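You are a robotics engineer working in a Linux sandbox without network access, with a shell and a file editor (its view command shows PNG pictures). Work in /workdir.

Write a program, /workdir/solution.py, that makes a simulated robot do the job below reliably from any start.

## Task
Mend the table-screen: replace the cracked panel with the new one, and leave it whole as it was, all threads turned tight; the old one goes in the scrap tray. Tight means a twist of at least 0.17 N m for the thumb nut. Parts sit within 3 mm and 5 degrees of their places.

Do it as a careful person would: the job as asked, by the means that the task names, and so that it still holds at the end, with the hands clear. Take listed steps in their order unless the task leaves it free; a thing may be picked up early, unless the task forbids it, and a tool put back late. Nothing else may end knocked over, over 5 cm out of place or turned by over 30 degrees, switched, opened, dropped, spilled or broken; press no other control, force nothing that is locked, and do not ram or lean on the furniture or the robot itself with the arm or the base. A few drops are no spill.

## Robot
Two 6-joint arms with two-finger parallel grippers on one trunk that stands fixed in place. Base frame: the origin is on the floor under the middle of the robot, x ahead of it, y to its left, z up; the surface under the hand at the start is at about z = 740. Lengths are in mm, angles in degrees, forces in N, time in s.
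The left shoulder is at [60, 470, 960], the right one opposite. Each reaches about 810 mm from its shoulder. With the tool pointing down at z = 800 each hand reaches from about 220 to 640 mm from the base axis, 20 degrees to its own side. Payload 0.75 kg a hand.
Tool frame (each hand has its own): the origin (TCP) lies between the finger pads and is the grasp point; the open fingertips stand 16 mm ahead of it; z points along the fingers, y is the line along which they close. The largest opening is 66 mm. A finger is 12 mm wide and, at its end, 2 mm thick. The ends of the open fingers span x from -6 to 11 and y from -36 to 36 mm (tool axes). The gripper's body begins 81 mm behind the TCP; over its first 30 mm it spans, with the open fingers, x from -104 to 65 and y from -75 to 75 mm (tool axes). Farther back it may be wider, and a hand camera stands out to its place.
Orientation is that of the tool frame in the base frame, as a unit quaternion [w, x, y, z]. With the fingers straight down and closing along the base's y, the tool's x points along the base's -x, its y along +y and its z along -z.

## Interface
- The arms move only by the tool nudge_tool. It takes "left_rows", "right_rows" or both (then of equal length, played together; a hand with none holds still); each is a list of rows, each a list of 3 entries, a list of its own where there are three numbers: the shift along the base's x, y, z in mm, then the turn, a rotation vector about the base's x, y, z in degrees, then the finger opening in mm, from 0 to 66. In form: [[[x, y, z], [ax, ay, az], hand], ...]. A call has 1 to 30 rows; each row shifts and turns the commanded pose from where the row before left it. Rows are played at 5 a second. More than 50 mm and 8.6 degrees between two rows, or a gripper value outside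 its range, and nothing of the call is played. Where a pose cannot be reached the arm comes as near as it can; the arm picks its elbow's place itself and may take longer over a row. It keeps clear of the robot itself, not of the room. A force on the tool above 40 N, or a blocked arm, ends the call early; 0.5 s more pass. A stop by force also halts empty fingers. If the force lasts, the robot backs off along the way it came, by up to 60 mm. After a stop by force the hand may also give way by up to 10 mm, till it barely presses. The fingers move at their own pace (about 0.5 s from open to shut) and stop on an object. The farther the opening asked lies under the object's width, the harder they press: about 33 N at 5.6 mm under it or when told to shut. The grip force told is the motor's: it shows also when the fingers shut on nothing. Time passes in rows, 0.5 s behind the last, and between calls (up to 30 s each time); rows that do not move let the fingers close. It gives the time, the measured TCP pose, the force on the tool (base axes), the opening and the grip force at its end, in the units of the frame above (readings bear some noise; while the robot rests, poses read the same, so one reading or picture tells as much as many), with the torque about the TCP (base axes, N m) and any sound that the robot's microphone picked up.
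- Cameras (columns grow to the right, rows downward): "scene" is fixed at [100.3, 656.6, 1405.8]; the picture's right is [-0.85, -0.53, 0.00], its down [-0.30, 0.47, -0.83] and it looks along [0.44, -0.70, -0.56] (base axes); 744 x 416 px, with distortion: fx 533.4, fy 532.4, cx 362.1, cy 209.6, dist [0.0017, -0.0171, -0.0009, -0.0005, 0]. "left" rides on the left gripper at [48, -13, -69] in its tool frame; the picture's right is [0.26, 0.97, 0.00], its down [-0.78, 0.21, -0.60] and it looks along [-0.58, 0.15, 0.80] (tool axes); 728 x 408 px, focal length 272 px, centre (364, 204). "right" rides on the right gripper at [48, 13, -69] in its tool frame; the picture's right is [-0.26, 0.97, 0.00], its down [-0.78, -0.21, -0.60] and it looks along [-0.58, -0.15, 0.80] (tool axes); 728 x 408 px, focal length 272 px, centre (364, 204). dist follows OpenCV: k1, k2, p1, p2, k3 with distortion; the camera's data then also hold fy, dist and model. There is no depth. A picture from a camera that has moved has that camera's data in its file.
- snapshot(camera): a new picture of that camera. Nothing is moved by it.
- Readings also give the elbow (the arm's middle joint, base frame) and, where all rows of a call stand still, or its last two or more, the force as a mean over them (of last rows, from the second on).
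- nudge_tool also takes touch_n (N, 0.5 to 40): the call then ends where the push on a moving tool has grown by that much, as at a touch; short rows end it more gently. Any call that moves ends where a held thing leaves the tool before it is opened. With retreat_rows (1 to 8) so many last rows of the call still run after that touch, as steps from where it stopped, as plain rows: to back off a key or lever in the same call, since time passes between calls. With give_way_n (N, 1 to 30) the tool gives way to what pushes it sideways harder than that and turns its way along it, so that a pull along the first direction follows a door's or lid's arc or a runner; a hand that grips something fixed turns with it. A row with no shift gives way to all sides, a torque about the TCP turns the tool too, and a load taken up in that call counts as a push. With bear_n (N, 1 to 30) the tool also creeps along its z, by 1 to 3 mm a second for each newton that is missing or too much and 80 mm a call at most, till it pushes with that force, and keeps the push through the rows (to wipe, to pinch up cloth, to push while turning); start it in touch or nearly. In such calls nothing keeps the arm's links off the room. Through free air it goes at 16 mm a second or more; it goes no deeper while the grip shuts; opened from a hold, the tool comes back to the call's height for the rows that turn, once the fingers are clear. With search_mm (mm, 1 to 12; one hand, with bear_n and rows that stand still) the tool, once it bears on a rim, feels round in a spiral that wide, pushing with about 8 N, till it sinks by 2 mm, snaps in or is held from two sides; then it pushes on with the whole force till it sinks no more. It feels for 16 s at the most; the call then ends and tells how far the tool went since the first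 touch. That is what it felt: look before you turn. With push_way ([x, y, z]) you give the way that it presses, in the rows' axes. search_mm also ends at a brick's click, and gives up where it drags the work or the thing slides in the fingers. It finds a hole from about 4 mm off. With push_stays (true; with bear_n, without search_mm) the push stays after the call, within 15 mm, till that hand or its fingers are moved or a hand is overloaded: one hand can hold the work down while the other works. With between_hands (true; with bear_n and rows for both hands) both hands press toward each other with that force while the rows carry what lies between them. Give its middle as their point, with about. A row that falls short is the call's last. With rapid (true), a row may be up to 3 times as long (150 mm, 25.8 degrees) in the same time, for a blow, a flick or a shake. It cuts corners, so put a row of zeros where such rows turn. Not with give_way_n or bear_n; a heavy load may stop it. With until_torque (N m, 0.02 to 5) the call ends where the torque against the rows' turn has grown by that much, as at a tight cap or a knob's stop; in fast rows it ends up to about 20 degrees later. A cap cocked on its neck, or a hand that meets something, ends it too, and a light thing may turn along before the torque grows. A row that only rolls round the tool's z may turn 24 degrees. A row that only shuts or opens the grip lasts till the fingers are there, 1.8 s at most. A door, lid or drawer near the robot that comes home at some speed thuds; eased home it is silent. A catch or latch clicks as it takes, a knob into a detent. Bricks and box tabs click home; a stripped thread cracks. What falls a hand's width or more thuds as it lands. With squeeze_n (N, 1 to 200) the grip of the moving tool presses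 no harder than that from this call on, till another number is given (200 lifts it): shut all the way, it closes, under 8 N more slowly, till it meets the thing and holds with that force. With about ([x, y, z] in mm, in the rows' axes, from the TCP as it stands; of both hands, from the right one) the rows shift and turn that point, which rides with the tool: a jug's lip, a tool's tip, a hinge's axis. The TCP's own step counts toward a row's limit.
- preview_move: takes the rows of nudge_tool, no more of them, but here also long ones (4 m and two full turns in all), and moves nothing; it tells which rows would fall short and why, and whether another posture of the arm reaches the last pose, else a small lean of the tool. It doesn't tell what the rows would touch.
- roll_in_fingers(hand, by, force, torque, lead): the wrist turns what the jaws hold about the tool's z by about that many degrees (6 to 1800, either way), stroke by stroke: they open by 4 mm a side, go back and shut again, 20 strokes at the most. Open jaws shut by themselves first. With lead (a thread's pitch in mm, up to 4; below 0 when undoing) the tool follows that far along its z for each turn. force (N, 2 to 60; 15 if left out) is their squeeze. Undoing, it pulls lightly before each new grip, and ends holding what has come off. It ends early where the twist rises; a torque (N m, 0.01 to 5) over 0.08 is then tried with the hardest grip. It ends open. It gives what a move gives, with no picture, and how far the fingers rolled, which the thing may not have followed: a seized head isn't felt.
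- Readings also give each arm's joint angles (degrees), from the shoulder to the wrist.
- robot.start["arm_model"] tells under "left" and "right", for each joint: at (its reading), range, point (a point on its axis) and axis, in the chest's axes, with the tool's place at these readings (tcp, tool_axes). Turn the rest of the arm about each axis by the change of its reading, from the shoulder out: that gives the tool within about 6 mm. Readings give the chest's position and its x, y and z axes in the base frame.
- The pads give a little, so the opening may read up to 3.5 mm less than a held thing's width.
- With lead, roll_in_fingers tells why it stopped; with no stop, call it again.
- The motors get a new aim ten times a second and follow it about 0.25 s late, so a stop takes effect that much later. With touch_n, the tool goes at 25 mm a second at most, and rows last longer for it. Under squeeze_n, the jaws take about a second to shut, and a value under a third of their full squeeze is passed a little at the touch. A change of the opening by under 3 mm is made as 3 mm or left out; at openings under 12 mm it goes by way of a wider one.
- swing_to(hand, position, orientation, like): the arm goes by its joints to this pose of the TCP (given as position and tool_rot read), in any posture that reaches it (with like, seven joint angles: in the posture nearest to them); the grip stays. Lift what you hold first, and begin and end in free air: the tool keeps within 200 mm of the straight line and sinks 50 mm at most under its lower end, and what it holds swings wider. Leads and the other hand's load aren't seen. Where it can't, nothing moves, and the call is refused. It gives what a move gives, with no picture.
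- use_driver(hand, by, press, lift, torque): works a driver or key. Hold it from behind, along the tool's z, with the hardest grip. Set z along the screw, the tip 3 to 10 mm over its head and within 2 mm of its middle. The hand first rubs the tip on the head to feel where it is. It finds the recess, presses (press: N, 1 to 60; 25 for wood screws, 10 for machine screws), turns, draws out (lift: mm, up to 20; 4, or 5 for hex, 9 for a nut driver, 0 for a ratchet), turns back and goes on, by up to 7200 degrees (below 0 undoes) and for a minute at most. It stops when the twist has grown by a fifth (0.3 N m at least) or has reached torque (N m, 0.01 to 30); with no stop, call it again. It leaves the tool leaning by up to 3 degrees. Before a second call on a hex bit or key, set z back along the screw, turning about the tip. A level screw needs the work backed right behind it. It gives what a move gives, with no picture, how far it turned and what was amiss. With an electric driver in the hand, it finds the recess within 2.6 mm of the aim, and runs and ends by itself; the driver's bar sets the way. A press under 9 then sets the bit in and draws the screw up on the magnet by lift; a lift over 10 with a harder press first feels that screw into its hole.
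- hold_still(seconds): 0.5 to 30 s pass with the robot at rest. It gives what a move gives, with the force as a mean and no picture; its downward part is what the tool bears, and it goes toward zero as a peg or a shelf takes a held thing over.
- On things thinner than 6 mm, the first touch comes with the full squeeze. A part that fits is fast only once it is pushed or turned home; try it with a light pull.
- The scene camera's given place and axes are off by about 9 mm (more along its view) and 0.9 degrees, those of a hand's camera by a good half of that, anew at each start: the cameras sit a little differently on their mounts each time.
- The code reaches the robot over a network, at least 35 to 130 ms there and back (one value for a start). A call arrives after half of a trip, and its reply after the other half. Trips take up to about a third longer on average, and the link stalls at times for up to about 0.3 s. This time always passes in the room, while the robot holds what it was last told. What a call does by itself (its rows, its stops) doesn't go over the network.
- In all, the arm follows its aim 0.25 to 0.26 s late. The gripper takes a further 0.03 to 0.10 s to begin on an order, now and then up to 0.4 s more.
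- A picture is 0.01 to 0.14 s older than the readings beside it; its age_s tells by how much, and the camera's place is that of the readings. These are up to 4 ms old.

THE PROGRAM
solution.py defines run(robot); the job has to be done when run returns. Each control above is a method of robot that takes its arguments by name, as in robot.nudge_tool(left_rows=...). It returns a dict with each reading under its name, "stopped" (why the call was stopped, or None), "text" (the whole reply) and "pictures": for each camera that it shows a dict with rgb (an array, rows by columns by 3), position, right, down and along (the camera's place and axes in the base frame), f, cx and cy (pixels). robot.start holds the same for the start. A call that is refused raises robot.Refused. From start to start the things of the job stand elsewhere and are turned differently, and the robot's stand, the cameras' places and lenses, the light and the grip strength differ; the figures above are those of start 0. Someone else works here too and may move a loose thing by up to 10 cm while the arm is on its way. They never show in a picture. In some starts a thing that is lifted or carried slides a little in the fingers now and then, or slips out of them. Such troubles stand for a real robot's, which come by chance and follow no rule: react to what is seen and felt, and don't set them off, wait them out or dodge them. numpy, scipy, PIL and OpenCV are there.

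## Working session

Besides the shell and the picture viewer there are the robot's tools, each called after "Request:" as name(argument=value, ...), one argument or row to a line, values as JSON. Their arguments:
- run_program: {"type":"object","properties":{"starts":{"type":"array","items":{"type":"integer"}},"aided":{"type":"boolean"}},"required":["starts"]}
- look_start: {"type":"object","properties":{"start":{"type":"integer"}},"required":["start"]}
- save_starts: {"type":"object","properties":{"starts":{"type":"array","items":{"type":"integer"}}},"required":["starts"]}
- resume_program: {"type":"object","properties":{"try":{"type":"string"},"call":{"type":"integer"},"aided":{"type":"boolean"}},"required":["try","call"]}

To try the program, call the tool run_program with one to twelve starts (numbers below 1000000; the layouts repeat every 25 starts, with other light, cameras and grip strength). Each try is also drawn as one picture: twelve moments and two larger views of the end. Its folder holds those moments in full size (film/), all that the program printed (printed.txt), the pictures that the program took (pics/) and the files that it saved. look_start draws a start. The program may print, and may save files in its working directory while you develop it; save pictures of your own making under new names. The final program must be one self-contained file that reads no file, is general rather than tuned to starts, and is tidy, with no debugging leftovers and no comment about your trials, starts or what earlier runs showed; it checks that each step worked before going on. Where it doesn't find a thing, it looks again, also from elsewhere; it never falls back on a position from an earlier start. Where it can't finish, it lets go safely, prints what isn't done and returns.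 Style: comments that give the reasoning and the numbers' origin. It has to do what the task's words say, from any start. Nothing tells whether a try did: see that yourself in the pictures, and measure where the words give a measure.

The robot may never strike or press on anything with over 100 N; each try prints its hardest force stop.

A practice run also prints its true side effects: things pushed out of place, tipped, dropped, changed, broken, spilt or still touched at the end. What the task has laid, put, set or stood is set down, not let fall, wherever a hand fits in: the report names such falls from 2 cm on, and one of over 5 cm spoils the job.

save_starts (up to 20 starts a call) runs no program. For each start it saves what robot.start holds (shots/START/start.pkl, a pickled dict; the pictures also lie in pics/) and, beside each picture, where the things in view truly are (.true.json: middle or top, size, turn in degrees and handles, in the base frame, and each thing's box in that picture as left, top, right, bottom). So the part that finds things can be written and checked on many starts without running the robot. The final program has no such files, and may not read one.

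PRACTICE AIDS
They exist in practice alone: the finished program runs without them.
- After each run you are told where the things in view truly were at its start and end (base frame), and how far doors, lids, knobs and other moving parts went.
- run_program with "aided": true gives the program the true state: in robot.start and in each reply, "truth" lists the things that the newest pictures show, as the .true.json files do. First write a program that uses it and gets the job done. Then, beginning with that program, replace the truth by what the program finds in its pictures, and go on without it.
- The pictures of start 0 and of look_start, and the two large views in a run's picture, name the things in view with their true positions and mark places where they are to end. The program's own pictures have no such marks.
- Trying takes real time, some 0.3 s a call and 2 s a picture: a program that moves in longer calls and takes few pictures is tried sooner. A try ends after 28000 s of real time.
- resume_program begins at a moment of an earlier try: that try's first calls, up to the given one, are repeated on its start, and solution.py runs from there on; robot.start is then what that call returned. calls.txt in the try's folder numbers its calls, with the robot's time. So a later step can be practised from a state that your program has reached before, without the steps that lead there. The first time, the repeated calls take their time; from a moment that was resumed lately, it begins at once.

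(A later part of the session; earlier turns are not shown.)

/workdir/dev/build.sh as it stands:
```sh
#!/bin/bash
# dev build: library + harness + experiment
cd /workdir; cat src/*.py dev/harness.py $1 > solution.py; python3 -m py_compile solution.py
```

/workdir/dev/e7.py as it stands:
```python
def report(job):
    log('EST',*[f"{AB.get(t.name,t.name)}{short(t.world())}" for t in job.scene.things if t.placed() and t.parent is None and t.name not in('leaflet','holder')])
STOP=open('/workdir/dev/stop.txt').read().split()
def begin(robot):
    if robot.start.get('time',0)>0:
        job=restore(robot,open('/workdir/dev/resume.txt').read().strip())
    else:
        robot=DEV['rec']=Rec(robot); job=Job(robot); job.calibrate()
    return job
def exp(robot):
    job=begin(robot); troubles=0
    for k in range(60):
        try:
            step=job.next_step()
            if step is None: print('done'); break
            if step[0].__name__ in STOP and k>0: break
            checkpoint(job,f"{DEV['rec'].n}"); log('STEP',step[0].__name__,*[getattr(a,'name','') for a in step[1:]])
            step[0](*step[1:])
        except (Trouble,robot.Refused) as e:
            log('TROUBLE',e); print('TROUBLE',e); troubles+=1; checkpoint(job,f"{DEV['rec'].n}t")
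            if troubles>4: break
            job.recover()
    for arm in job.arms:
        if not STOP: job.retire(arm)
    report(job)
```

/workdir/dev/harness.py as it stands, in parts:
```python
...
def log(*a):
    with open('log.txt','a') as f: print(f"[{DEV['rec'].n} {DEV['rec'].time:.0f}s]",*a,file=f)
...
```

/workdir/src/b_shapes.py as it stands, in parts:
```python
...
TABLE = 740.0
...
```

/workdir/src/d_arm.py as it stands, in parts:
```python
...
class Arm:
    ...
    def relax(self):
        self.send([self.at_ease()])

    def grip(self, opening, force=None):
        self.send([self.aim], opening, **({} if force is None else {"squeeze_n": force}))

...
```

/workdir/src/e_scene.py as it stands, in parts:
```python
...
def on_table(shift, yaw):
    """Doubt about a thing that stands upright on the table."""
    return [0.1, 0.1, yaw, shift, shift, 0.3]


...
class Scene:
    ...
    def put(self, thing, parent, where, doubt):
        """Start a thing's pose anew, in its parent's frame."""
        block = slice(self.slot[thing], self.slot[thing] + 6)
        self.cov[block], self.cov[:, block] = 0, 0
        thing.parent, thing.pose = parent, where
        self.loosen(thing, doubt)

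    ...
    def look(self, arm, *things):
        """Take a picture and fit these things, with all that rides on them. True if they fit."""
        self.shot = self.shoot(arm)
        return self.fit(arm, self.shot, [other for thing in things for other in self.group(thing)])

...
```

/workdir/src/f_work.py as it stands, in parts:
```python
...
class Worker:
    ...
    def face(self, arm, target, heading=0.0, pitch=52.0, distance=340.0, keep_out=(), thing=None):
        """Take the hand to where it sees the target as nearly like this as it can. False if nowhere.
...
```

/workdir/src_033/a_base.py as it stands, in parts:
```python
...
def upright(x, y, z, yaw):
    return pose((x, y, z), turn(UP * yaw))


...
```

```bash
cd /workdir; sed -n 371,700p src/g_job.py
```

```text
            raise Trouble("the hand has no room over the scrap tray")
        log('laying', manner[:2], manner[3], [round(room(tool, hand(44), obstacles)) for tool in way])
        if DEV.get('plan'): return manner
        arm.follow(path)
        self.scene.unsettle(tray, 2, 1)
        log('tray seen', self.scene.look(arm, tray))
        way = self.laying(arm, *manner)
        arm.line(shifted(way[0], UP * 15), 40, learn=False)
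        arm.touch_down(way[0], 2)
        log('foot', short(inv(tray.world()) @ old.world()))
        self.scene.put(old, tray, inv(tray.world()) @ self.lying(old.world()), [8, 0.3, 0.3, 0.5, 8, 8])
        arm.grip(RAIL_OPEN)
        for tool in (way[2], way[3], way[5]):
            arm.line(tool, 40, learn=False)
        self.locate(arm, tray)
        # The panel's face covers 0.55 of the tray's floor.
        floor = apply(inv(arm.world() @ arm.camera.mount) @ tray.world(), table_grid((0, 0), (100, 75), 5) - UP * (TABLE - 10))
        self.scrapped = sample(self.scene.shot.paint[CREAM], arm.camera.pixel(floor)).mean() > 0.3
        log('lies', sample(self.scene.shot.paint[CREAM], arm.camera.pixel(floor)).mean())

    @staticmethod
    def lying(leaning):
        """The pose of a leaning panel when it has sunk flat about its lower edge."""
        flat = leaning[:3, 2] * [1, 1, 0]
        flat /= norm(flat)
        face = UP * np.sign(leaning[2, 0])
        return pose((*leaning[:2, 3], TABLE + TRAY_FLOOR + 3), np.c_[face, np.cross(flat, face), flat])

    def fetch(self, thing, grips, opening, width, entry):
        """Pick up the new panel or the rail, by a grip with which the hand can also set it in."""
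        self.locate(self.by_nearness(thing.world()[:3, 3])[0], thing)
        where, seat = thing.world(), self.stand.world() @ self.seats[thing]
        options = []
        for flip in (np.eye(4), HALF_TURN):
            places = [where, shifted(where, UP * 60), seat @ flip, shifted(seat, UP * (entry + 14)) @ flip]
            with suppress(Trouble):
                arm, grip = self.choose(thing, grips, places, opening)
                roll = arm.posture(where @ grip)[5] - arm.posture(seat @ flip @ grip)[5]
                options.append((arm.stretch(where @ grip) + 3 * tilt_of(grip) + abs(roll) / 10, arm, grip))
        if not options:
            raise Trouble(f"no grip on the {thing.name} is within reach")
        _, arm, grip = min(options, key=lambda option: option[0])
        self.reach_round(arm, thing, grip, opening, (60,))
        self.clasp(arm, thing, width)
        if self.holder.parent is thing:
            self.scene.hand_over(self.holder, None, on_table(3, 2))
        self.take(arm, thing, grip)
        self.rise(arm, 45, 30)
        return arm

    def seat_for(self, arm, thing):
        """The thing's seat, turned whichever way round the hand reaches better."""
        seats = [self.seats[thing] @ flip for flip in (np.eye(4), HALF_TURN)]
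        return min(seats, key=lambda seat: arm.stretch(self.bring(arm, self.stand.world() @ seat)))

    def watch(self, arm, thing, seat):
        """Have the other hand's camera look on from two sides while this one sets a thing in."""
        helper, stand = self.other(arm), self.stand
        keep_out = [(prism, self.bring(arm, stand.world() @ shifted(seat, UP * height)))
                    for prism in gripper_shape(RAIL_OPEN) for height in (0, 60)]
        target = apply(stand.world(), (0, 25 * helper.side, POST_TOP - 10))
        helper.grip(66)
        self.scene.unsettle(stand, 2, 1)
        self.scene.unsettle(thing, 6, 5)
        if self.face(helper, target, yaw_of(stand.world()) + 15 * arm.side, 30, 250, keep_out):
            self.scene.look(helper, thing, stand)
        if not self.face(helper, target, yaw_of(stand.world()) + 60 * arm.side, 30, 250, keep_out):
            raise Trouble(f"the {helper.name} arm finds no place to look from")
        self.see(helper, thing, stand)

    def miss(self, thing, seat):
        """How far a thing is from its seat, in the screen's axes."""
        return between(seat, inv(self.stand.world()) @ thing.world())

    def set_in(self, arm):
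        """Lower the held rail onto its studs, or the held panel into its grooves."""
        thing, stand, helper = self.held(arm), self.stand, self.other(arm)
        seat = self.seat_for(arm, thing)
        # The round tips of the studs guide the rail. The panel has only 1 mm of play either way, so it
        # is tilted: its near corner goes in first, well inside, and is slid out to the groove's back.
        entry, tilt, inside, outside = (RAIL_OUT, 0, 0, 0) if thing is self.rail else (PANEL_OUT, 4, -4, 2.5)
        corners = np.array([[0, side * PANEL_HALF, seat[2, 3]] for side in (helper.side, arm.side)])

        def over(height, tilt=0, out=0, across=0, swing=0):
            """The tool's pose for the near corner at this height, and the far one raised or swung."""
            axes = turn([arm.side * tilt, 0, swing / (2 * PANEL_HALF * RAD)])
            corner = pose(corners[0] + [across, helper.side * out, height], axes)
            return self.bring(arm, stand.world() @ corner @ pose(-corners[0]) @ seat)

        def heights(shift):
            """Look how high both corners are, after the screen may have been pushed so far."""
            self.scene.loosen(thing, [1, 1, 0.5, 0.3, 0.5, 0.5])
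            self.scene.unsettle(stand, shift, shift / 2)
            self.see(helper, thing, stand)
            out = apply(inv(stand.world()) @ thing.world() @ inv(seat), corners)[:, 2] - seat[2, 3]
            log('seen', self.miss(thing, seat), out)
            return out

        # It is first held before the screen, as it may hang lower in the fingers than it was taken.
        self.make_way(arm)
        if norm(self.miss(thing, seat)[3:5]) > 10:
            if arm.stretch(over(entry + 14)) > REACH + 3:
                self.retire(arm)
                self.leave(self.slide_screen(
                    self.place_for_screen(lambda: arm.stretch(over(entry + 14)) < REACH - 8), [helper]))
            self.travel(arm, over(entry + 14, across=-35))
        self.watch(arm, thing, seat)
        if norm(self.miss(thing, seat)[3:5]) > 10:
            if arm.stretch(over(entry + 14)) > REACH + 3:
                raise Trouble(f"the {thing.name} has slid, and its seat is out of reach")
            arm.line(over(entry + 12, across=self.miss(thing, seat)[3]), 40)
            arm.line(over(entry + 12), 40)
        if heights(0.3).max() > entry - 4:
            # The camera tells the way across to about 1 mm; tries after the second go round that.
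            for across in (0, 0, 1.3, -1.3, 2.3, -2.3):
                arm.settle(over(entry + 5, tilt, inside, across), 0.8, 2)
                heights(0.3)
                arm.settle(over(entry + 5, tilt, inside, across), 0.6, 4)
                arm.line(over(entry - 6, tilt, inside, across), 12, learn=False)
                if heights(0.7)[0] < entry - 3:
                    break
            else:
                raise Trouble(f"the {thing.name} doesn't go in")
            for swing in (0, 0, 1.5, -1.5, 2.7, -2.7):
                arm.line(over(entry - 6, tilt, outside, 0, swing), 10, learn=False)
                arm.line(over(entry - 10, 0, 0.8 * outside, 0, swing), 6, learn=False)
                if heights(1).max() < entry - 5:
                    break
            else:
                arm.line(over(entry + 10), 20)
                raise Trouble(f"the {thing.name} goes in at one end only")
        for height in (entry / 2, -2, -8, -16):
            arm.line(over(min(height, self.miss(thing, seat)[5])), 30, learn=False)
            left = heights(2).max()
            if left < 2:
                break
        arm.relax()
        if left > 15:
            raise Trouble(f"the {thing.name} sticks half way in")
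        arm.grip(RAIL_OPEN)
        self.scene.put(thing, stand, shifted(seat, UP * left / 2), [0.5 + left / 4, 0.3, 0.3, 0.4, 0.6, 2 + left / 2])
        self.rise(arm, 50)
        self.see(helper, stand)
        log('free', self.miss(thing, seat))

    # -- nuts, going on --

    def fetch_nut(self, nut):
        arm = self.nut_arm(nut)
        self.locate(arm, nut, 220)
        where = nut.pose = upright(*nut.pose[:3, 3], 0)
        grips = [upright(0, 0, 0, yaw) @ NUT_GRIP for yaw in (0, 45, -45, 90, -90, 135, -135, 180)]
        arm, grip = self.choose(nut, grips, [where, shifted(where, UP * 60)], RAIL_OPEN, [arm])
        self.reach_round(arm, nut, grip, RAIL_OPEN, (45, 20))
        self.clasp(arm, nut, NUT_WIDE)
        self.take(arm, nut, grip)
        nut.pose = pose(nut.pose[:3, 3], inv(NUT_GRIP)[:3, :3])
        self.rise(arm, 40)

    def start_nut(self, arm):
        """Slip the held nut over the tip of its stud, and give it a first turn under light pressure."""
        nut, stand = self.held(arm), self.stand

        def over(height):
            place = apply(stand.world() @ self.seats[nut], UP * (height - RAIL_TOP))
            return self.bring(arm, upright(*place, yaw_of(nut.world())))

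        self.make_way(arm)
        self.travel(arm, self.over_stud(nut))
        self.scene.unsettle(stand, 2, 1)
        self.scene.unsettle(nut, 2.5, 3)
        self.see(arm, nut, stand)
        arm.roll(-arm.spin * STROKE)
        self.see(arm, nut, stand)
        for attempt in range(6):
            arm.settle(over(STUD_TOP + 4), 0.8, 2)
            self.see(arm, nut, stand)
            log('hover', self.miss(nut, self.seats[nut]))
            arm.settle(over(STUD_TOP + 4), 0.5, 4)
            log('settled', self.miss(nut, self.seats[nut]))
            arm.line(over(NUT_FREE - 5), 12, learn=False, ease=False)
            log('lowered', self.miss(nut, self.seats[nut]))
            self.scene.loosen(stand, on_table(0.7, 0.5))
            self.scene.loosen(nut, [1, 1, 0, 0.3, 0.3, 1])
            self.see(arm, nut, stand)
            log('seen', self.miss(nut, self.seats[nut]))
            if self.nut_height(nut) < STUD_TOP - 3:
                break
        else:
            raise Trouble(f"the {nut.name} doesn't go onto its stud")
        self.scene.put(nut, stand, shifted(self.seats[nut], UP * (NUT_FREE - RAIL_TOP)), [0.1, 0.1, 0.1, 0.3, 0.3, 2])
        arm.roll(arm.spin * STROKE)
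        arm.relax()
        self.run_down(arm, nut, NUT_FREE - 2.5)
        self.back_off(arm, 25)

    def run_down(self, arm, nut, height):
        """Spin a nut down to this height with a light grip. The hand ends open and wound back."""
        for count in range(12):
            self.wind_back(arm, nut, arm.spin)
            log('stroke', count, '%.2f' % self.nut_height(nut), short(self.stand.world()))
            if self.nut_height(nut) < height:
                return
            # If three strokes haven't brought it down, it is pressed into its thread once more.
            if count % 3 == 2 and self.nut_height(nut) > NUT_FREE - 1.2:
                self.clasp(arm, nut, NUT_WIDE)
                arm.line(shifted(arm.world(), -UP * 5), 20, learn=False, ease=False)
                arm.roll(arm.spin * STROKE)
                arm.relax()
            else:
                self.clasp(arm, nut, NUT_WIDE, 12)
                arm.roll(arm.spin * STROKE)
        raise Trouble(f"the {nut.name} doesn't take its thread")

    def tighten(self, nut):
        """Screw a nut down with the hand of its own side, while the other hand holds the screen.

        Left to itself, the light screen spins round on the table at 0.13 N m.
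        """
        arm = self.arms[self.nuts.index(nut)]
        helper = self.other(arm)
        self.slide_screen(self.place_for_screen(lambda: arm.stretch(self.over_stud(nut)) < REACH - 8), [helper])
        self.reach_round(arm, nut, NUT_GRIP, NUT_OPEN, (22,))
        self.run_down(arm, nut, RAIL_TOP + 1.7)
        for _ in range(5):
            if self.turn_home(arm, nut):
                break
            self.wind_back(arm, nut, arm.spin)
        else:
            raise Trouble(f"the {nut.name} doesn't get tight")
        arm.relax()
        arm.grip(NUT_OPEN)
        self.see(arm, nut)
        log('tight at', self.nut_height(nut))
        if self.nut_height(nut) > RAIL_TOP + 2:
            raise Trouble(f"the {nut.name} is tight before it is down")
        self.tight.add(nut)
        self.back_off(arm, 22)
        self.leave(helper)

    def turn_home(self, arm, nut):
        """One stroke, step by step, with a look at the twist after each. True if the nut got tight.

        Once the nut bears on the rail, the twist grows by up to 0.02 N m a degree.
        """
        self.clasp(arm, nut, NUT_WIDE)
        last, step = 0.0, 3.0
        while arm.spin * arm.aim[5] + step < STROKE:
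            arm.roll(arm.aim[5] + arm.spin * step)
            twist = abs(arm.twist)
            if twist > 0.1: log('twist %.3f q7 %.1f w %.1f' % (arm.twist, arm.q[5], arm.width), truth('thumb nut'))
            if min(twist, last) > TIGHT - 0.03 and twist + last > 2 * TIGHT:
                return True
            last, step = twist, np.clip((TIGHT - twist) / 0.022, 1.5, 2 * step)
        return False

    # -- the order of the work --

    def seated(self, thing):
        return thing.parent is self.stand and abs(self.miss(thing, self.seats[thing])[5]) < 3

    def next_step(self):
        """What is due now, judged by where the parts are: a method and its arguments, or None."""
        stand, rail, old, new = self.stand, self.rail, self.old, self.new
        if not self.surveyed:
            return self.survey,
        if self.shaken:
            return self.look_over,
        for arm in self.arms:
            thing = self.held(arm)
            if thing is old:
                return self.scrap_old, arm
            if thing is new or (thing is rail and new.parent is stand):
                return self.set_in, arm
            if thing in self.nuts and new.parent is rail.parent is stand:
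                return self.start_nut, arm
            if thing is not None:
                return self.park, arm
        whole = all(thing.parent is stand for thing in (new, rail, *self.nuts))
        if not whole and self.strain() > REACH - 1:
            return self.draw_near,
        if old.parent is stand:
            for nut in self.nuts:
                if nut.parent is stand:
                    return (self.draw_near,) if self.parking_plan() is None else (self.unscrew, nut)
            return (self.lift_rail,) if rail.parent is stand else (self.pull_old,)
        if not self.seated(new):
            return self.fetch, new, PANEL_GRIPS, PANEL_OPEN, PANEL_WIDE, PANEL_OUT
        if not self.seated(rail):
            return self.fetch, rail, RAIL_GRIPS, RAIL_OPEN, RAIL_WIDE, RAIL_OUT
        for nut in self.nuts:
            if nut.parent is not stand:
                return self.fetch_nut, nut
        # The nut that is nearer to its own arm comes first: the screen may have to slide for the other.
        for arm, nut in sorted(zip(self.arms, self.nuts), key=lambda pair: pair[0].stretch(self.over_stud(pair[1]))):
            if nut not in self.tight:
                return self.tighten, nut
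        away = between(self.screen_home, stand.world())
        if norm(away[3:]) > 20 or norm(away[:3]) > 10:
            return self.move_screen, self.screen_home
        return None

    def recover(self):
        """After a trouble: stop pushing, and open each hand that has nothing to carry."""
        for arm in self.arms:
            thing = self.held(arm)
            arm.relax()
            if thing is self.stand:
                with suppress(Trouble):
                    self.leave(arm)
            elif thing is not None and arm.width < 1.5:
                self.scene.put(thing, None, upright(*thing.world()[:2, 3], TABLE, 0), on_table(30, 30))
                raise SystemError('dropped ' + thing.name)
            if self.held(arm) is None:
                arm.grip(RAIL_OPEN)
        self.shaken = True

    def look_over(self):
        """See with a free hand where the screen stands now."""
        self.shaken = False
        free = [arm for arm in self.by_nearness(self.stand.world()[:3, 3]) if self.held(arm) is None]
        self.scene.unsettle(self.stand, 5, 5)
        self.locate(free[0], self.stand)
```

```bash
cd /workdir; ls runs | tail -20; tail -25 runs/037_start16/log.txt; cat dev/calls.py; python3 dev/calls.py runs/037_start16 80 86 | cut -c1-600; ls runs/037_start16 | head -50
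```

```text
033_start5
034_start1
034_start12
034_start15
034_start18
034_start3
035_start12
036_start10
036_start11
036_start4
036_start6
036_start7
036_start9
037_start11
037_start13
037_start14
037_start16
037_start17
037_start6
037_start8
    arm.follow(path)
    ~~~~~~~~~~^^^^^^
  File "solution.py", line 2155, in follow_logged
    _follow(self,path,*a,**k)
    ~~~~~~~^^^^^^^^^^^^^^^^^^
  File "solution.py", line 688, in follow
    self.send(aims)
    ~~~~~~~~~^^^^^^
  File "solution.py", line 662, in send
    raise Trouble(f"the {self.name} arm was {reply['stopped']}")
solmod.Trouble: the left arm was stopped in row 18 (left hand): the held thing left the tool; the commanded pose is now the measured one

During handling of the above exception, another exception occurred:

Traceback (most recent call last):
  File "solution.py", line 2175, in run
    try: exp(robot)
         ~~~^^^^^^^
  File "solution.py", line 2203, in exp
    job.recover()
    ~~~~~~~~~~~^^
  File "solution.py", line 2101, in recover
    raise SystemError('dropped ' + thing.name)
SystemError: dropped left thumb nut

import pickle,sys,glob
C,_=pickle.load(open(glob.glob(f'/workdir/runs/{sys.argv[1]}*/calls.pkl')[0] if '/' not in sys.argv[1] else sys.argv[1]+'/calls.pkl','rb'))
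lo,hi=int(sys.argv[2]),int(sys.argv[3])
for n,name,k,r,t in C:
    if lo<=n<=hi:
        if name=='snapshot': print(n,'snap',k['camera']); continue
        a='left' if 'left_rows' in k or k.get('hand')=='left' else 'right'
        print(n,a[0],{x[:5]:((len(y),y[-1][2]) if 'rows' in x else y) for x,y in k.items()},r[a+'_position'],r[a+'_joint angles'],r[a+'_grip_width'],r[a+'_wrist_force'],str(t)[:90])
80 l {'left_': (15, 0.0)} [443.4, 87.9, 917.6] [46.1, 42.9, 0.0, 51.4, -3.1, 87.4, 167.8] 24.4 [-2.5, 2.4, 0.3] []
81 l {'left_': (1, 0.0), 'squee': 200} [443.4, 87.8, 917.7] [46.1, 42.9, 0.0, 51.3, -3.1, 87.4, 167.9] 23.7 [-3.5, 3.6, -0.4] []
82 l {'left_': (9, 0.0)} [443.7, 87.6, 934.5] [46.1, 42.9, 0.0, 48.2, -3.2, 90.7, 167.9] 23.7 [7.0, -8.3, 1.5] []
83 snap left
84 l {'left_': (30, 0.0)} [398.6, 71.3, 949.4] [50.8, 37.5, 0.0, 55.0, -3.0, 89.4, 48.6] 0.0 [3.9, -3.5, 1.8] ['heard: thud', 'stopped in row 18 (left hand): the held thing left the tool; the commande
85 l {'hand': 'left', 'posit': [399.7427660853556, 70.06489203424319, 962.4371556100355], 'orien': [0.01863140170506974, 0.019391727928924796, 0.9994647607944765, 0.01862857183131922], 'like': [50.78600988518821, 36.296463874766886, 0.0, 54.56611743198787, -2.972499146525092, 89.42192794963285, 48.55314240074645]} [398.6, 71.3, 949.5] [50.8, 37.5, 0.0, 55.0, -3.0, 89.4, 48.6] 0.0 [-2.1, 2.6, -2.1] []
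86 l {'left_': (1, 0.0)} [398.6, 71.3, 949.6] [50.8, 37.5, 0.0, 55.0, -3.0, 89.4, 48.6] 0.0 [-1.9, 1.8, -2.2] []
L0014_01l.jpg
L0014_01l.pkl
L0016_02l.jpg
L0016_02l.pkl
L0018_03l.jpg
L0018_03l.pkl
L0021_04r.jpg
L0021_04r.pkl
L0023_05r.jpg
L0023_05r.pkl
L0027_06r.jpg
L0027_06r.pkl
L0030_07l.jpg
L0030_07l.pkl
L0032_08l.jpg
L0032_08l.pkl
L0035_09l.jpg
L0035_09l.pkl
L0041_10l.jpg
L0041_10l.pkl
L0048_11l.jpg
L0048_11l.pkl
L0056_12l.jpg
L0056_12l.pkl
L0061_13l.jpg
L0061_13l.pkl
L0066_14l.jpg
L0066_14l.pkl
L0071_15l.jpg
L0071_15l.pkl
L0076_16l.jpg
L0076_16l.pkl
L0083_17l.jpg
L0083_17l.pkl
calls.pkl
calls.txt
ck_12.pkl
ck_30.pkl
ck_83.pkl
ck_85t.pkl
film
film.png
log.txt
pics
printed.txt
solution.py
```

```bash
cd /workdir; grep -l "dropped\|leaves\|slip" runs/*/log.txt runs/*/printed.txt 2>/dev/null; grep -h "TROUBLE" runs/0[23]*/log.txt | sed 's/\[[0-9]* [0-9]*s\]//' | cut -c1-150 | sort | uniq -c | sort -rn | head -40; cat dev/ed.py dev/lib.py
```

```text
runs/037_start16/log.txt
runs/037_start16/printed.txt
      9  TROUBLE the new panel isn't seen where it should be
      6  TROUBLE the new panel or the screen isn't seen where it should be
      6  TROUBLE no post of the screen is within reach
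      5  TROUBLE the right thumb nut is nowhere to be seen
      5  TROUBLE no grip on the rail is within reach
      4  TROUBLE the right arm has no free way to [ 406. -136.  883.]
      4  TROUBLE the left thumb nut isn't seen where it should be
      4  TROUBLE no grip on the right thumb nut is within reach
      3  TROUBLE the right arm was stopped: it fell short
      2  TROUBLE the right thumb nut isn't seen where it should be
      2  TROUBLE the left arm was stopped in row 7 (left hand): the force on the tool passed its limit at 40 N (the readings are from after the stop); the com
      2  TROUBLE the left arm was stopped in row 16 (left hand): the force on the tool passed its limit at 40 N (the readings are from after the stop); the co
      2  TROUBLE the fingers shut to 0.0 mm on the left thumb nut
      1  TROUBLE the right arm was stopped in row 6 (right hand): the force on the tool passed its limit at 42 N (the readings are from after the stop); the c
      1  TROUBLE the right arm was stopped in row 6 (right hand): the force on the tool passed its limit at 41 N (the readings are from after the stop); the c
      1  TROUBLE the right arm was stopped in row 6 (right hand): the force on the tool passed its limit at 40 N (the readings are from after the stop); the c
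      1  TROUBLE the right arm can't reach [ 367. -270.  839.]
      1  TROUBLE the rail isn't seen where it should be
      1  TROUBLE the rail doesn't go in
      1  TROUBLE the new panel sticks half way in
      1  TROUBLE the new panel doesn't go in
      1  TROUBLE the left arm was stopped in row 8 (left hand): the force on the tool passed its limit at 52 N (the readings are from after the stop); the com
      1  TROUBLE the left arm was stopped in row 7 (left hand): the force on the tool passed its limit at 52 N (the readings are from after the stop); the com
      1  TROUBLE the left arm was stopped in row 7 (left hand): the force on the tool passed its limit at 50 N (the readings are from after the stop); the com
      1  TROUBLE the left arm was stopped in row 7 (left hand): the force on the tool passed its limit at 45 N (the readings are from after the stop); the com
      1  TROUBLE the left arm was stopped in row 7 (left hand): the force on the tool passed its limit at 41 N (the readings are from after the stop); the com
      1  TROUBLE the left arm was stopped in row 6 (left hand): the force on the tool passed its limit at 54 N (the readings are from after the stop); the com
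      1  TROUBLE the left arm was stopped in row 6 (left hand): the force on the tool passed its limit at 46 N (the readings are from after the stop); the com
      1  TROUBLE the left arm was stopped in row 6 (left hand): the force on the tool passed its limit at 44 N (the readings are from after the stop); the com
      1  TROUBLE the left arm was stopped in row 5 (left hand): the force on the tool passed its limit at 56 N (the readings are from after the stop); the com
      1  TROUBLE the left arm was stopped in row 5 (left hand): the force on the tool passed its limit at 52 N (the readings are from after the stop); the com
      1  TROUBLE the left arm was stopped in row 5 (left hand): the force on the tool passed its limit at 44 N (the readings are from after the stop); the com
      1  TROUBLE the left arm was stopped in row 4 (left hand): the force on the tool passed its limit at 61 N (the readings are from after the stop); the com
      1  TROUBLE the left arm was stopped in row 4 (left hand): the force on the tool passed its limit at 58 N (the readings are from after the stop); the com
      1  TROUBLE the left arm was stopped in row 18 (left hand): the held thing left the tool; the commanded pose is now the measured one
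      1  TROUBLE the left arm was stopped in row 15 (left hand): the force on the tool passed its limit at 44 N (the readings are from after the stop); the co
      1  TROUBLE the left arm was stopped in row 13 (left hand): the held thing left the tool; the commanded pose is now the measured one
      1  TROUBLE the left arm can't reach [457. -29. 965.]
      1  TROUBLE the left arm can't reach [455. -30. 966.]
      1  TROUBLE the left arm can't reach [454. -30. 966.]
def sub(p,old,new,cnt=1):
    s=open(p).read(); assert s.count(old)>=1,(p,old[:60]); assert cnt==0 or s.count(old)==cnt,(p,old[:60],s.count(old)); open(p,'w').write(s.replace(old,new))
def span(p,a,b,new):
    s=open(p).read(); i=s.index(a); j=s.index(b,i) if b else len(s); open(p,'w').write(s[:i]+new+s[j:])
B,C,A,S,W,J=['/workdir/src/%s.py'%n for n in('b_shapes','c_camera','d_arm','e_scene','f_work','g_job')]
import sys,glob,pickle,types
exec(''.join(open(f).read() for f in sorted(glob.glob('/workdir/src/*.py')))+open('/workdir/dev/harness.py').read(),globals())
class Fake:
    def __init__(s,n): s.start=pickle.load(open(f'/workdir/shots/{n}/start.pkl','rb')); s.Refused=Exception
def loadfit(path):
    class U(pickle.Unpickler):
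        def find_class(s,m,n): return globals()[n] if n in globals() and not m.startswith(('numpy','scipy','builtins')) else super().find_class(m,n)
    sc,ai,ti,png=U(open(path,'rb')).load(); arm=sc.arms[ai]; DEV['rec']=sc.robot
    if not hasattr(arm.camera,'table'): arm.camera.table=ref_of(int(path.split('start')[1].split('/')[0]),arm.name)
    [setattr(t,'shape',holder_shape()) for t in sc.things if t.name=='holder']
    return sc,arm,Shot(arm.camera,cv2.imdecode(png,1),arm.width),[sc.things[k] for k in ti]

@lru_cache
def ref_of(n,name): return Arm(Fake(n),name).camera.table
def loadjob(path):
    register(); return restore(None,path)
```

```bash
cd /workdir; cat dev/zoom.py dev/sheet.py; ls runs/037_start8/ | grep -E "^L0[34]" | grep jpg | tr '\n' ' '; grep STEP runs/037_start8/log.txt; ls runs/037_start8/pics | head -5; ls runs/037_start8/pics | wc -l
```

```text
exec(open('/workdir/dev/lib.py').read())
# zoom.py z_local half scale files... : crop round the stand-frame point (0,0,z)
DEV['verbose']=False; DEV['dump']=False
z,half,k=float(sys.argv[1]),int(sys.argv[2]),int(sys.argv[3]); rows=[]
for f in sys.argv[4:]:
    sc,arm,shot,things=loadfit(f); _fit(sc,arm,shot,things); row=[]
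    o,own=sc.outline(arm,shot,things); way,found=shot.find_edges(o,2)
    for y in (80,-80):
        c=np.int32(arm.camera.pixel(apply(inv(arm.world()@arm.camera.mount)@sc.things[0].world(),[0,y,z])))
        M=np.array([[k,0,(half-c[0])*k],[0,k,(half-c[1])*k]],float); im=cv2.warpAffine(np.uint8(shot.rgb),M,(2*half*k,2*half*k),flags=cv2.INTER_CUBIC)
        for p,w,fd in zip(o.pixels,way,found): cv2.circle(im,tuple(np.int32((p@M[:,:2].T+M[:,2]))),2,(0,0,255) if fd and abs(w)<1.2 else (255,0,0),-1)
        row.append(im)
    full=cv2.resize(overlay(sc,arm,shot,things,f[-22:]),None,fx=2*half*k/408,fy=2*half*k/408)
    rows.append(np.hstack([full]+row)[...,::-1])
cv2.imwrite('/tmp/g.png',np.vstack(rows))
import cv2,numpy as np,sys,glob
d=sys.argv[1]; ims=[cv2.imread(sorted(glob.glob(f'{d}/L{int(n):04d}_*.jpg'))[-1]) for n in sys.argv[2:]]
if len(ims)%2: ims.append(ims[0]*0)
cv2.imwrite('/tmp/g.png',np.vstack([np.hstack(ims[i:i+2]) for i in range(0,len(ims),2)]))
L0301_68r.jpg L0304_69l.jpg L0307_70l.jpg L0309_71l.jpg L0314_72l.jpg L0316_73l.jpg L0319_74l.jpg L0321_75l.jpg L0326_76l.jpg L0331_77l.jpg L0339_78l.jpg L0345_79l.jpg L0348_80l.jpg L0350_81l.jpg L0355_82l.jpg L0357_83l.jpg L0360_84l.jpg L0364_85l.jpg L0369_86l.jpg L0377_87l.jpg L0383_88l.jpg L0389_89l.jpg L0395_90r.jpg L0398_91r.jpg L0405_92l.jpg L0409_93l.jpg L0414_94l.jpg L0421_95l.jpg L0452_96l.jpg L0475_97l.jpg L0480_98r.jpg L0483_99l.jpg L0486_00l.jpg L0490_01l.jpg L0494_02r.jpg [12 10s] STEP survey
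[36 108s] STEP draw_near
[54 164s] STEP unscrew left thumb nut
[105 287s] STEP park left
[116 317s] STEP unscrew right thumb nut
[174 439s] STEP park left
[183 461s] STEP lift_rail
[193 486s] STEP park left
[206 511s] STEP pull_old
[217 544s] STEP scrap_old right
[231 580s] STEP fetch new panel    
[240 606s] STEP set_in left
[267 677s] STEP fetch rail    
[276 702s] STEP set_in left
[301 750s] STEP fetch_nut left thumb nut
[312 779s] STEP start_nut left
[343 841s] STEP fetch_nut right thumb nut
[353 866s] STEP start_nut left
[392 943s] STEP tighten left thumb nut
[480 1064s] STEP tighten right thumb nut
[568 1181s] STEP move_screen 
000_left.json
000_left.png
000_right.json
000_right.png
000_scene.json
242
```

```bash
cd /workdir; python3 dev/sheet.py runs/037_start8 304 307 309 314 345 350; cat > dev/e10.py <<'EOF'
def exp(robot):
    job=begin(robot); arm=job.arms[0]; nut=job.nuts[0]
    job.scene.put(nut,None,upright(372,106,TABLE,0),on_table(5,5)); arm.relax(); arm.grip(66)
    for h,p,d in ((0,52,300),(0,52,150),(-60,30,150),(-30,80,130)):
        log(job.face(arm,np.array([372,106,747.]),h,p,d)); log(job.scene.look(arm,nut))
    t=DEV['rec'].truth; log([x for x in (t if isinstance(t,list) else t['things']) if 'nut' in x['name']])
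EOF
sed -n '1,8p' dev/e7.py > dev/pre.py; cat dev/pre.py dev/e10.py > /tmp/e.py; dev/build.sh /tmp/e.py; echo /workdir/runs/037_start16/ck_85t.pkl > dev/resume.txt; tail -3 dev/pre.py
```

```text
        job=restore(robot,open('/workdir/dev/resume.txt').read().strip())
    else:
        robot=DEV['rec']=Rec(robot); job=Job(robot); job.calibrate()
```

View /tmp/g.png

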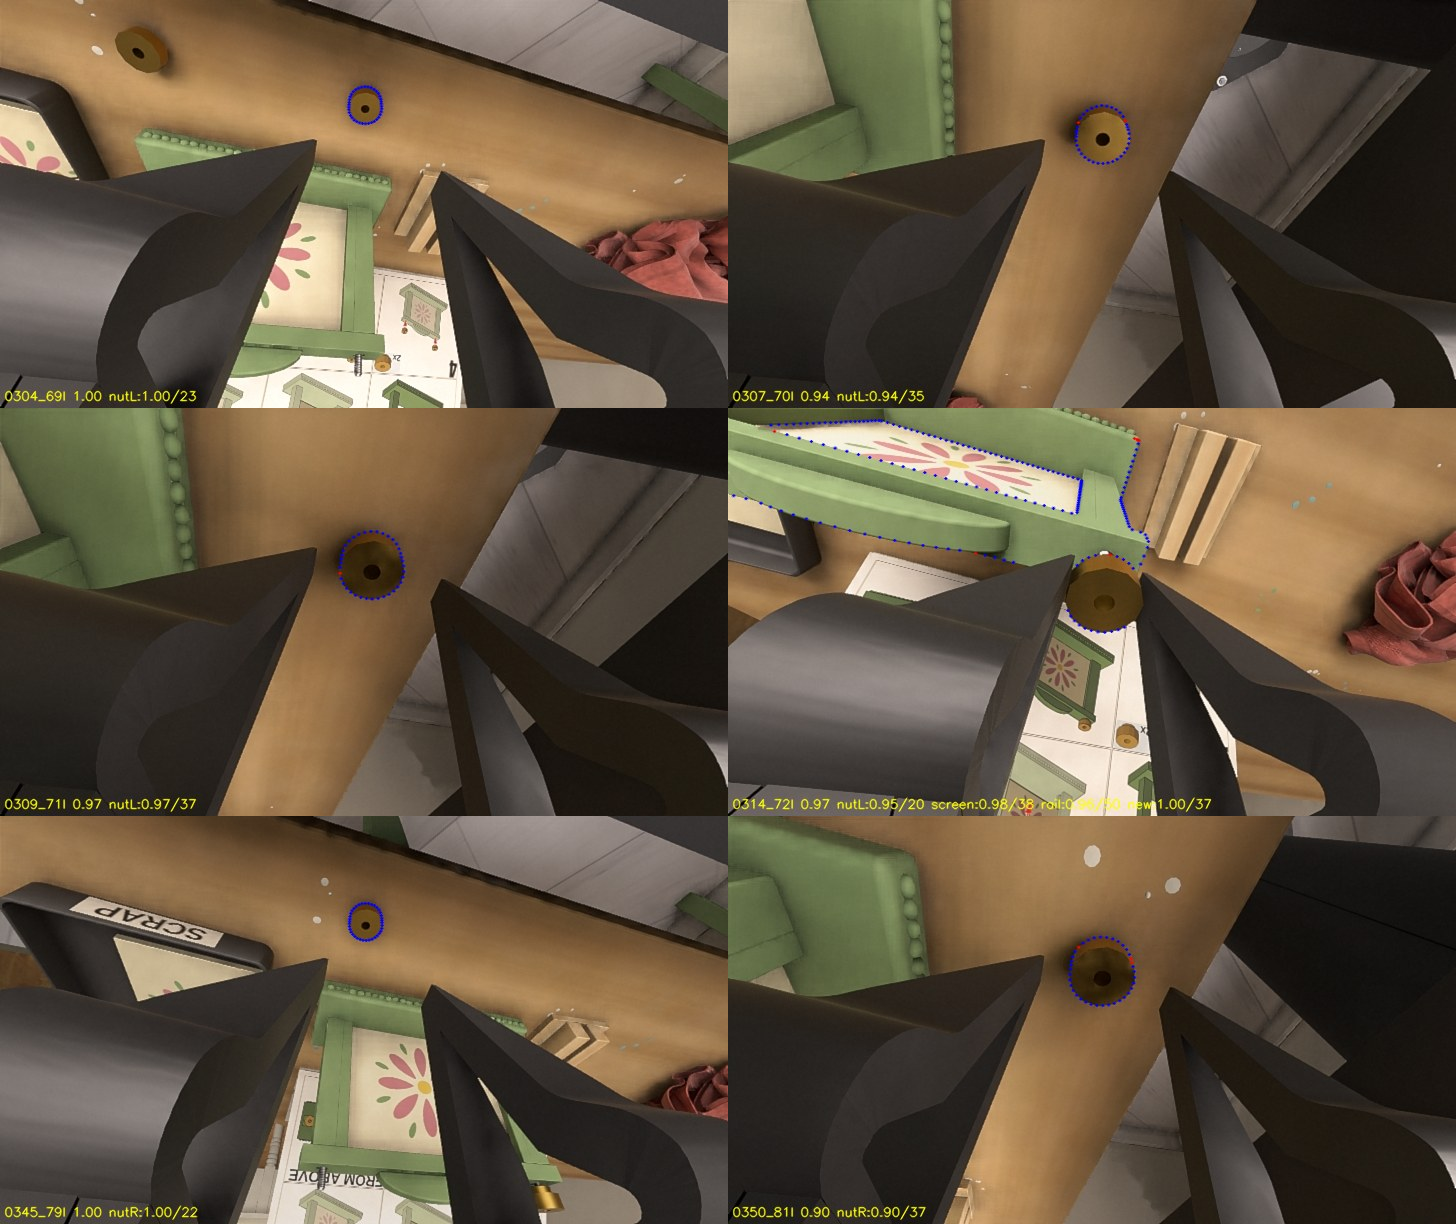

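Request:
resume_program(
  try="runs/037_start16",
  call=85,
  aided=true,
)

```text
start 16: the program ran to its end; ended at 216 s after 0 calls; force stops 0; side effects: none; picture: runs/038_start16/film.png
truly, at the start (base frame, mm): new panel middle [374.0, 177.0, 807.0], turned -30.0 degrees; crest rail middle [440.0, -5.0, 894.0], turned -90.0 degrees; thumb nut middle [440.0, 83.0, 899.0], turned -90.0 degrees; thumb nut middle [440.0, -93.0, 899.0], turned -90.0 degrees; cracked panel middle [440.0, -5.0, 819.0], turned -90.0 degrees; scrap tray top [462.0, -238.0, 744.0], turned -82.0 degrees; slotted holder middle [374.0, 177.0, 755.0], turned -30.0 degrees; table screen stand middle [440.0, -5.0, 822.0], turned -90.0 degrees; scrap tray middle [462.0, -238.0, 755.0], turned -82.0 degrees; table screen leaflet middle [620.0, 100.0, 873.0], turned -87.0 degrees
truly, at the end (base frame, mm): new panel middle [374.0, 177.0, 807.0], turned -30.0 degrees; crest rail middle [442.0, -3.0, 894.0], turned -89.0 degrees; thumb nut middle [372.0, 106.0, 747.0], turned 151.0 degrees; thumb nut middle [444.0, -91.0, 899.0], turned -89.0 degrees; cracked panel middle [442.0, -3.0, 819.0], turned -89.0 degrees; scrap tray top [462.0, -238.0, 744.0], turned -82.0 degrees; table screen stand middle [442.0, -3.0, 822.0], turned -89.0 degrees; slotted holder middle [374.0, 177.0, 755.0], turned -30.0 degrees; table screen leaflet middle [620.0, 100.0, 873.0], turned -87.0 degrees; scrap tray middle [462.0, -238.0, 755.0], turned -82.0 degrees
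CRASH AttributeError("'NoneType' object has no attribute 'arms'")
```

```bash
cd /workdir; echo "    return job" >> dev/pre.py; cat > dev/b.sh <<'EOF'
#!/bin/bash
cd /workdir; cat dev/pre.py $1 > /tmp/e.py; dev/build.sh /tmp/e.py
EOF
chmod +x dev/b.sh; dev/b.sh dev/e10.py
```

```text
(no output)
```

Request:
resume_program(
  try="runs/037_start16",
  call=85,
  aided=true,
)

```text
start 16: the program ran to its end; ended at 250 s after 12 calls; force stops 0; side effects: none; picture: runs/039_start16/film.png
truly, at the start (base frame, mm): new panel middle [374.0, 177.0, 807.0], turned -30.0 degrees; crest rail middle [440.0, -5.0, 894.0], turned -90.0 degrees; thumb nut middle [440.0, 83.0, 899.0], turned -90.0 degrees; thumb nut middle [440.0, -93.0, 899.0], turned -90.0 degrees; cracked panel middle [440.0, -5.0, 819.0], turned -90.0 degrees; scrap tray top [462.0, -238.0, 744.0], turned -82.0 degrees; slotted holder middle [374.0, 177.0, 755.0], turned -30.0 degrees; table screen stand middle [440.0, -5.0, 822.0], turned -90.0 degrees; scrap tray middle [462.0, -238.0, 755.0], turned -82.0 degrees; table screen leaflet middle [620.0, 100.0, 873.0], turned -87.0 degrees
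truly, at the end (base frame, mm): new panel middle [374.0, 177.0, 807.0], turned -30.0 degrees; crest rail middle [442.0, -3.0, 894.0], turned -89.0 degrees; thumb nut middle [372.0, 106.0, 747.0], turned 151.0 degrees; thumb nut middle [444.0, -91.0, 899.0], turned -89.0 degrees; cracked panel middle [442.0, -3.0, 819.0], turned -89.0 degrees; scrap tray top [462.0, -238.0, 744.0], turned -82.0 degrees; slotted holder middle [374.0, 177.0, 755.0], turned -30.0 degrees; table screen stand middle [442.0, -3.0, 822.0], turned -89.0 degrees; table screen leaflet middle [620.0, 100.0, 873.0], turned -87.0 degrees; scrap tray middle [462.0, -238.0, 755.0], turned -82.0 degrees; red t-shirt middle [383.0, 500.0, 770.0], its own corners (two of the hem, then the upper outer ends) [[306.0, 521.0, 742.0], [372.0, 471.0, 745.0], [371.0, 414.0, 741.0], [328.0, 589.0, 741.0]], the middle of its top edge [482.0, 475.0, 749.0], 18% lying open
```

```bash
cd /workdir; d=$(ls -d runs/* | tail -1); cat $d/log.txt; python3 dev/sheet.py $d $(ls $d | grep -E "^L.*jpg" | cut -c2-5 | sed 's/^0*//')
```

```text
[88 222s] True
[89 222s]   fit l 1.00 nutL:1.00/16 s1.0 nutL(371.8,102.2,740.0|0.0 0.0 0.1)
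[89 222s] True
[90 226s] True
[91 226s]   fit l 0.97 nutL:0.97/25 s2.1 nutL(373.2,101.2,739.8|-0.0 0.0 0.3)
[91 226s] True
[93 240s] True
[94 240s]   fit l FAIL 0.00  s0.0 nutL(373.2,101.2,739.8|-0.0 0.0 0.3)
[94 240s] False
[96 250s] True
[97 250s]   fit l 0.94 nutL:0.94/21 s0.3 nutL(373.2,101.0,739.8|-0.0 0.0 0.2)
[97 250s] True
[97 250s] [{'name': 'thumb nut', 'centre': [372.0, 106.0, 747.0], 'size': [25.0, 25.0, 15.0], 'yaw': 151.0, 'tilt': 180, 'foot_top_z': [740.0, 755.0]}, {'name': 'thumb nut', 'centre': [444.0, -91.0, 899.0], 'size': [25.0, 25.0, 15.0], 'yaw': -89.0, 'tilt': 0, 'foot_top_z': [892.0, 907.0]}]
```

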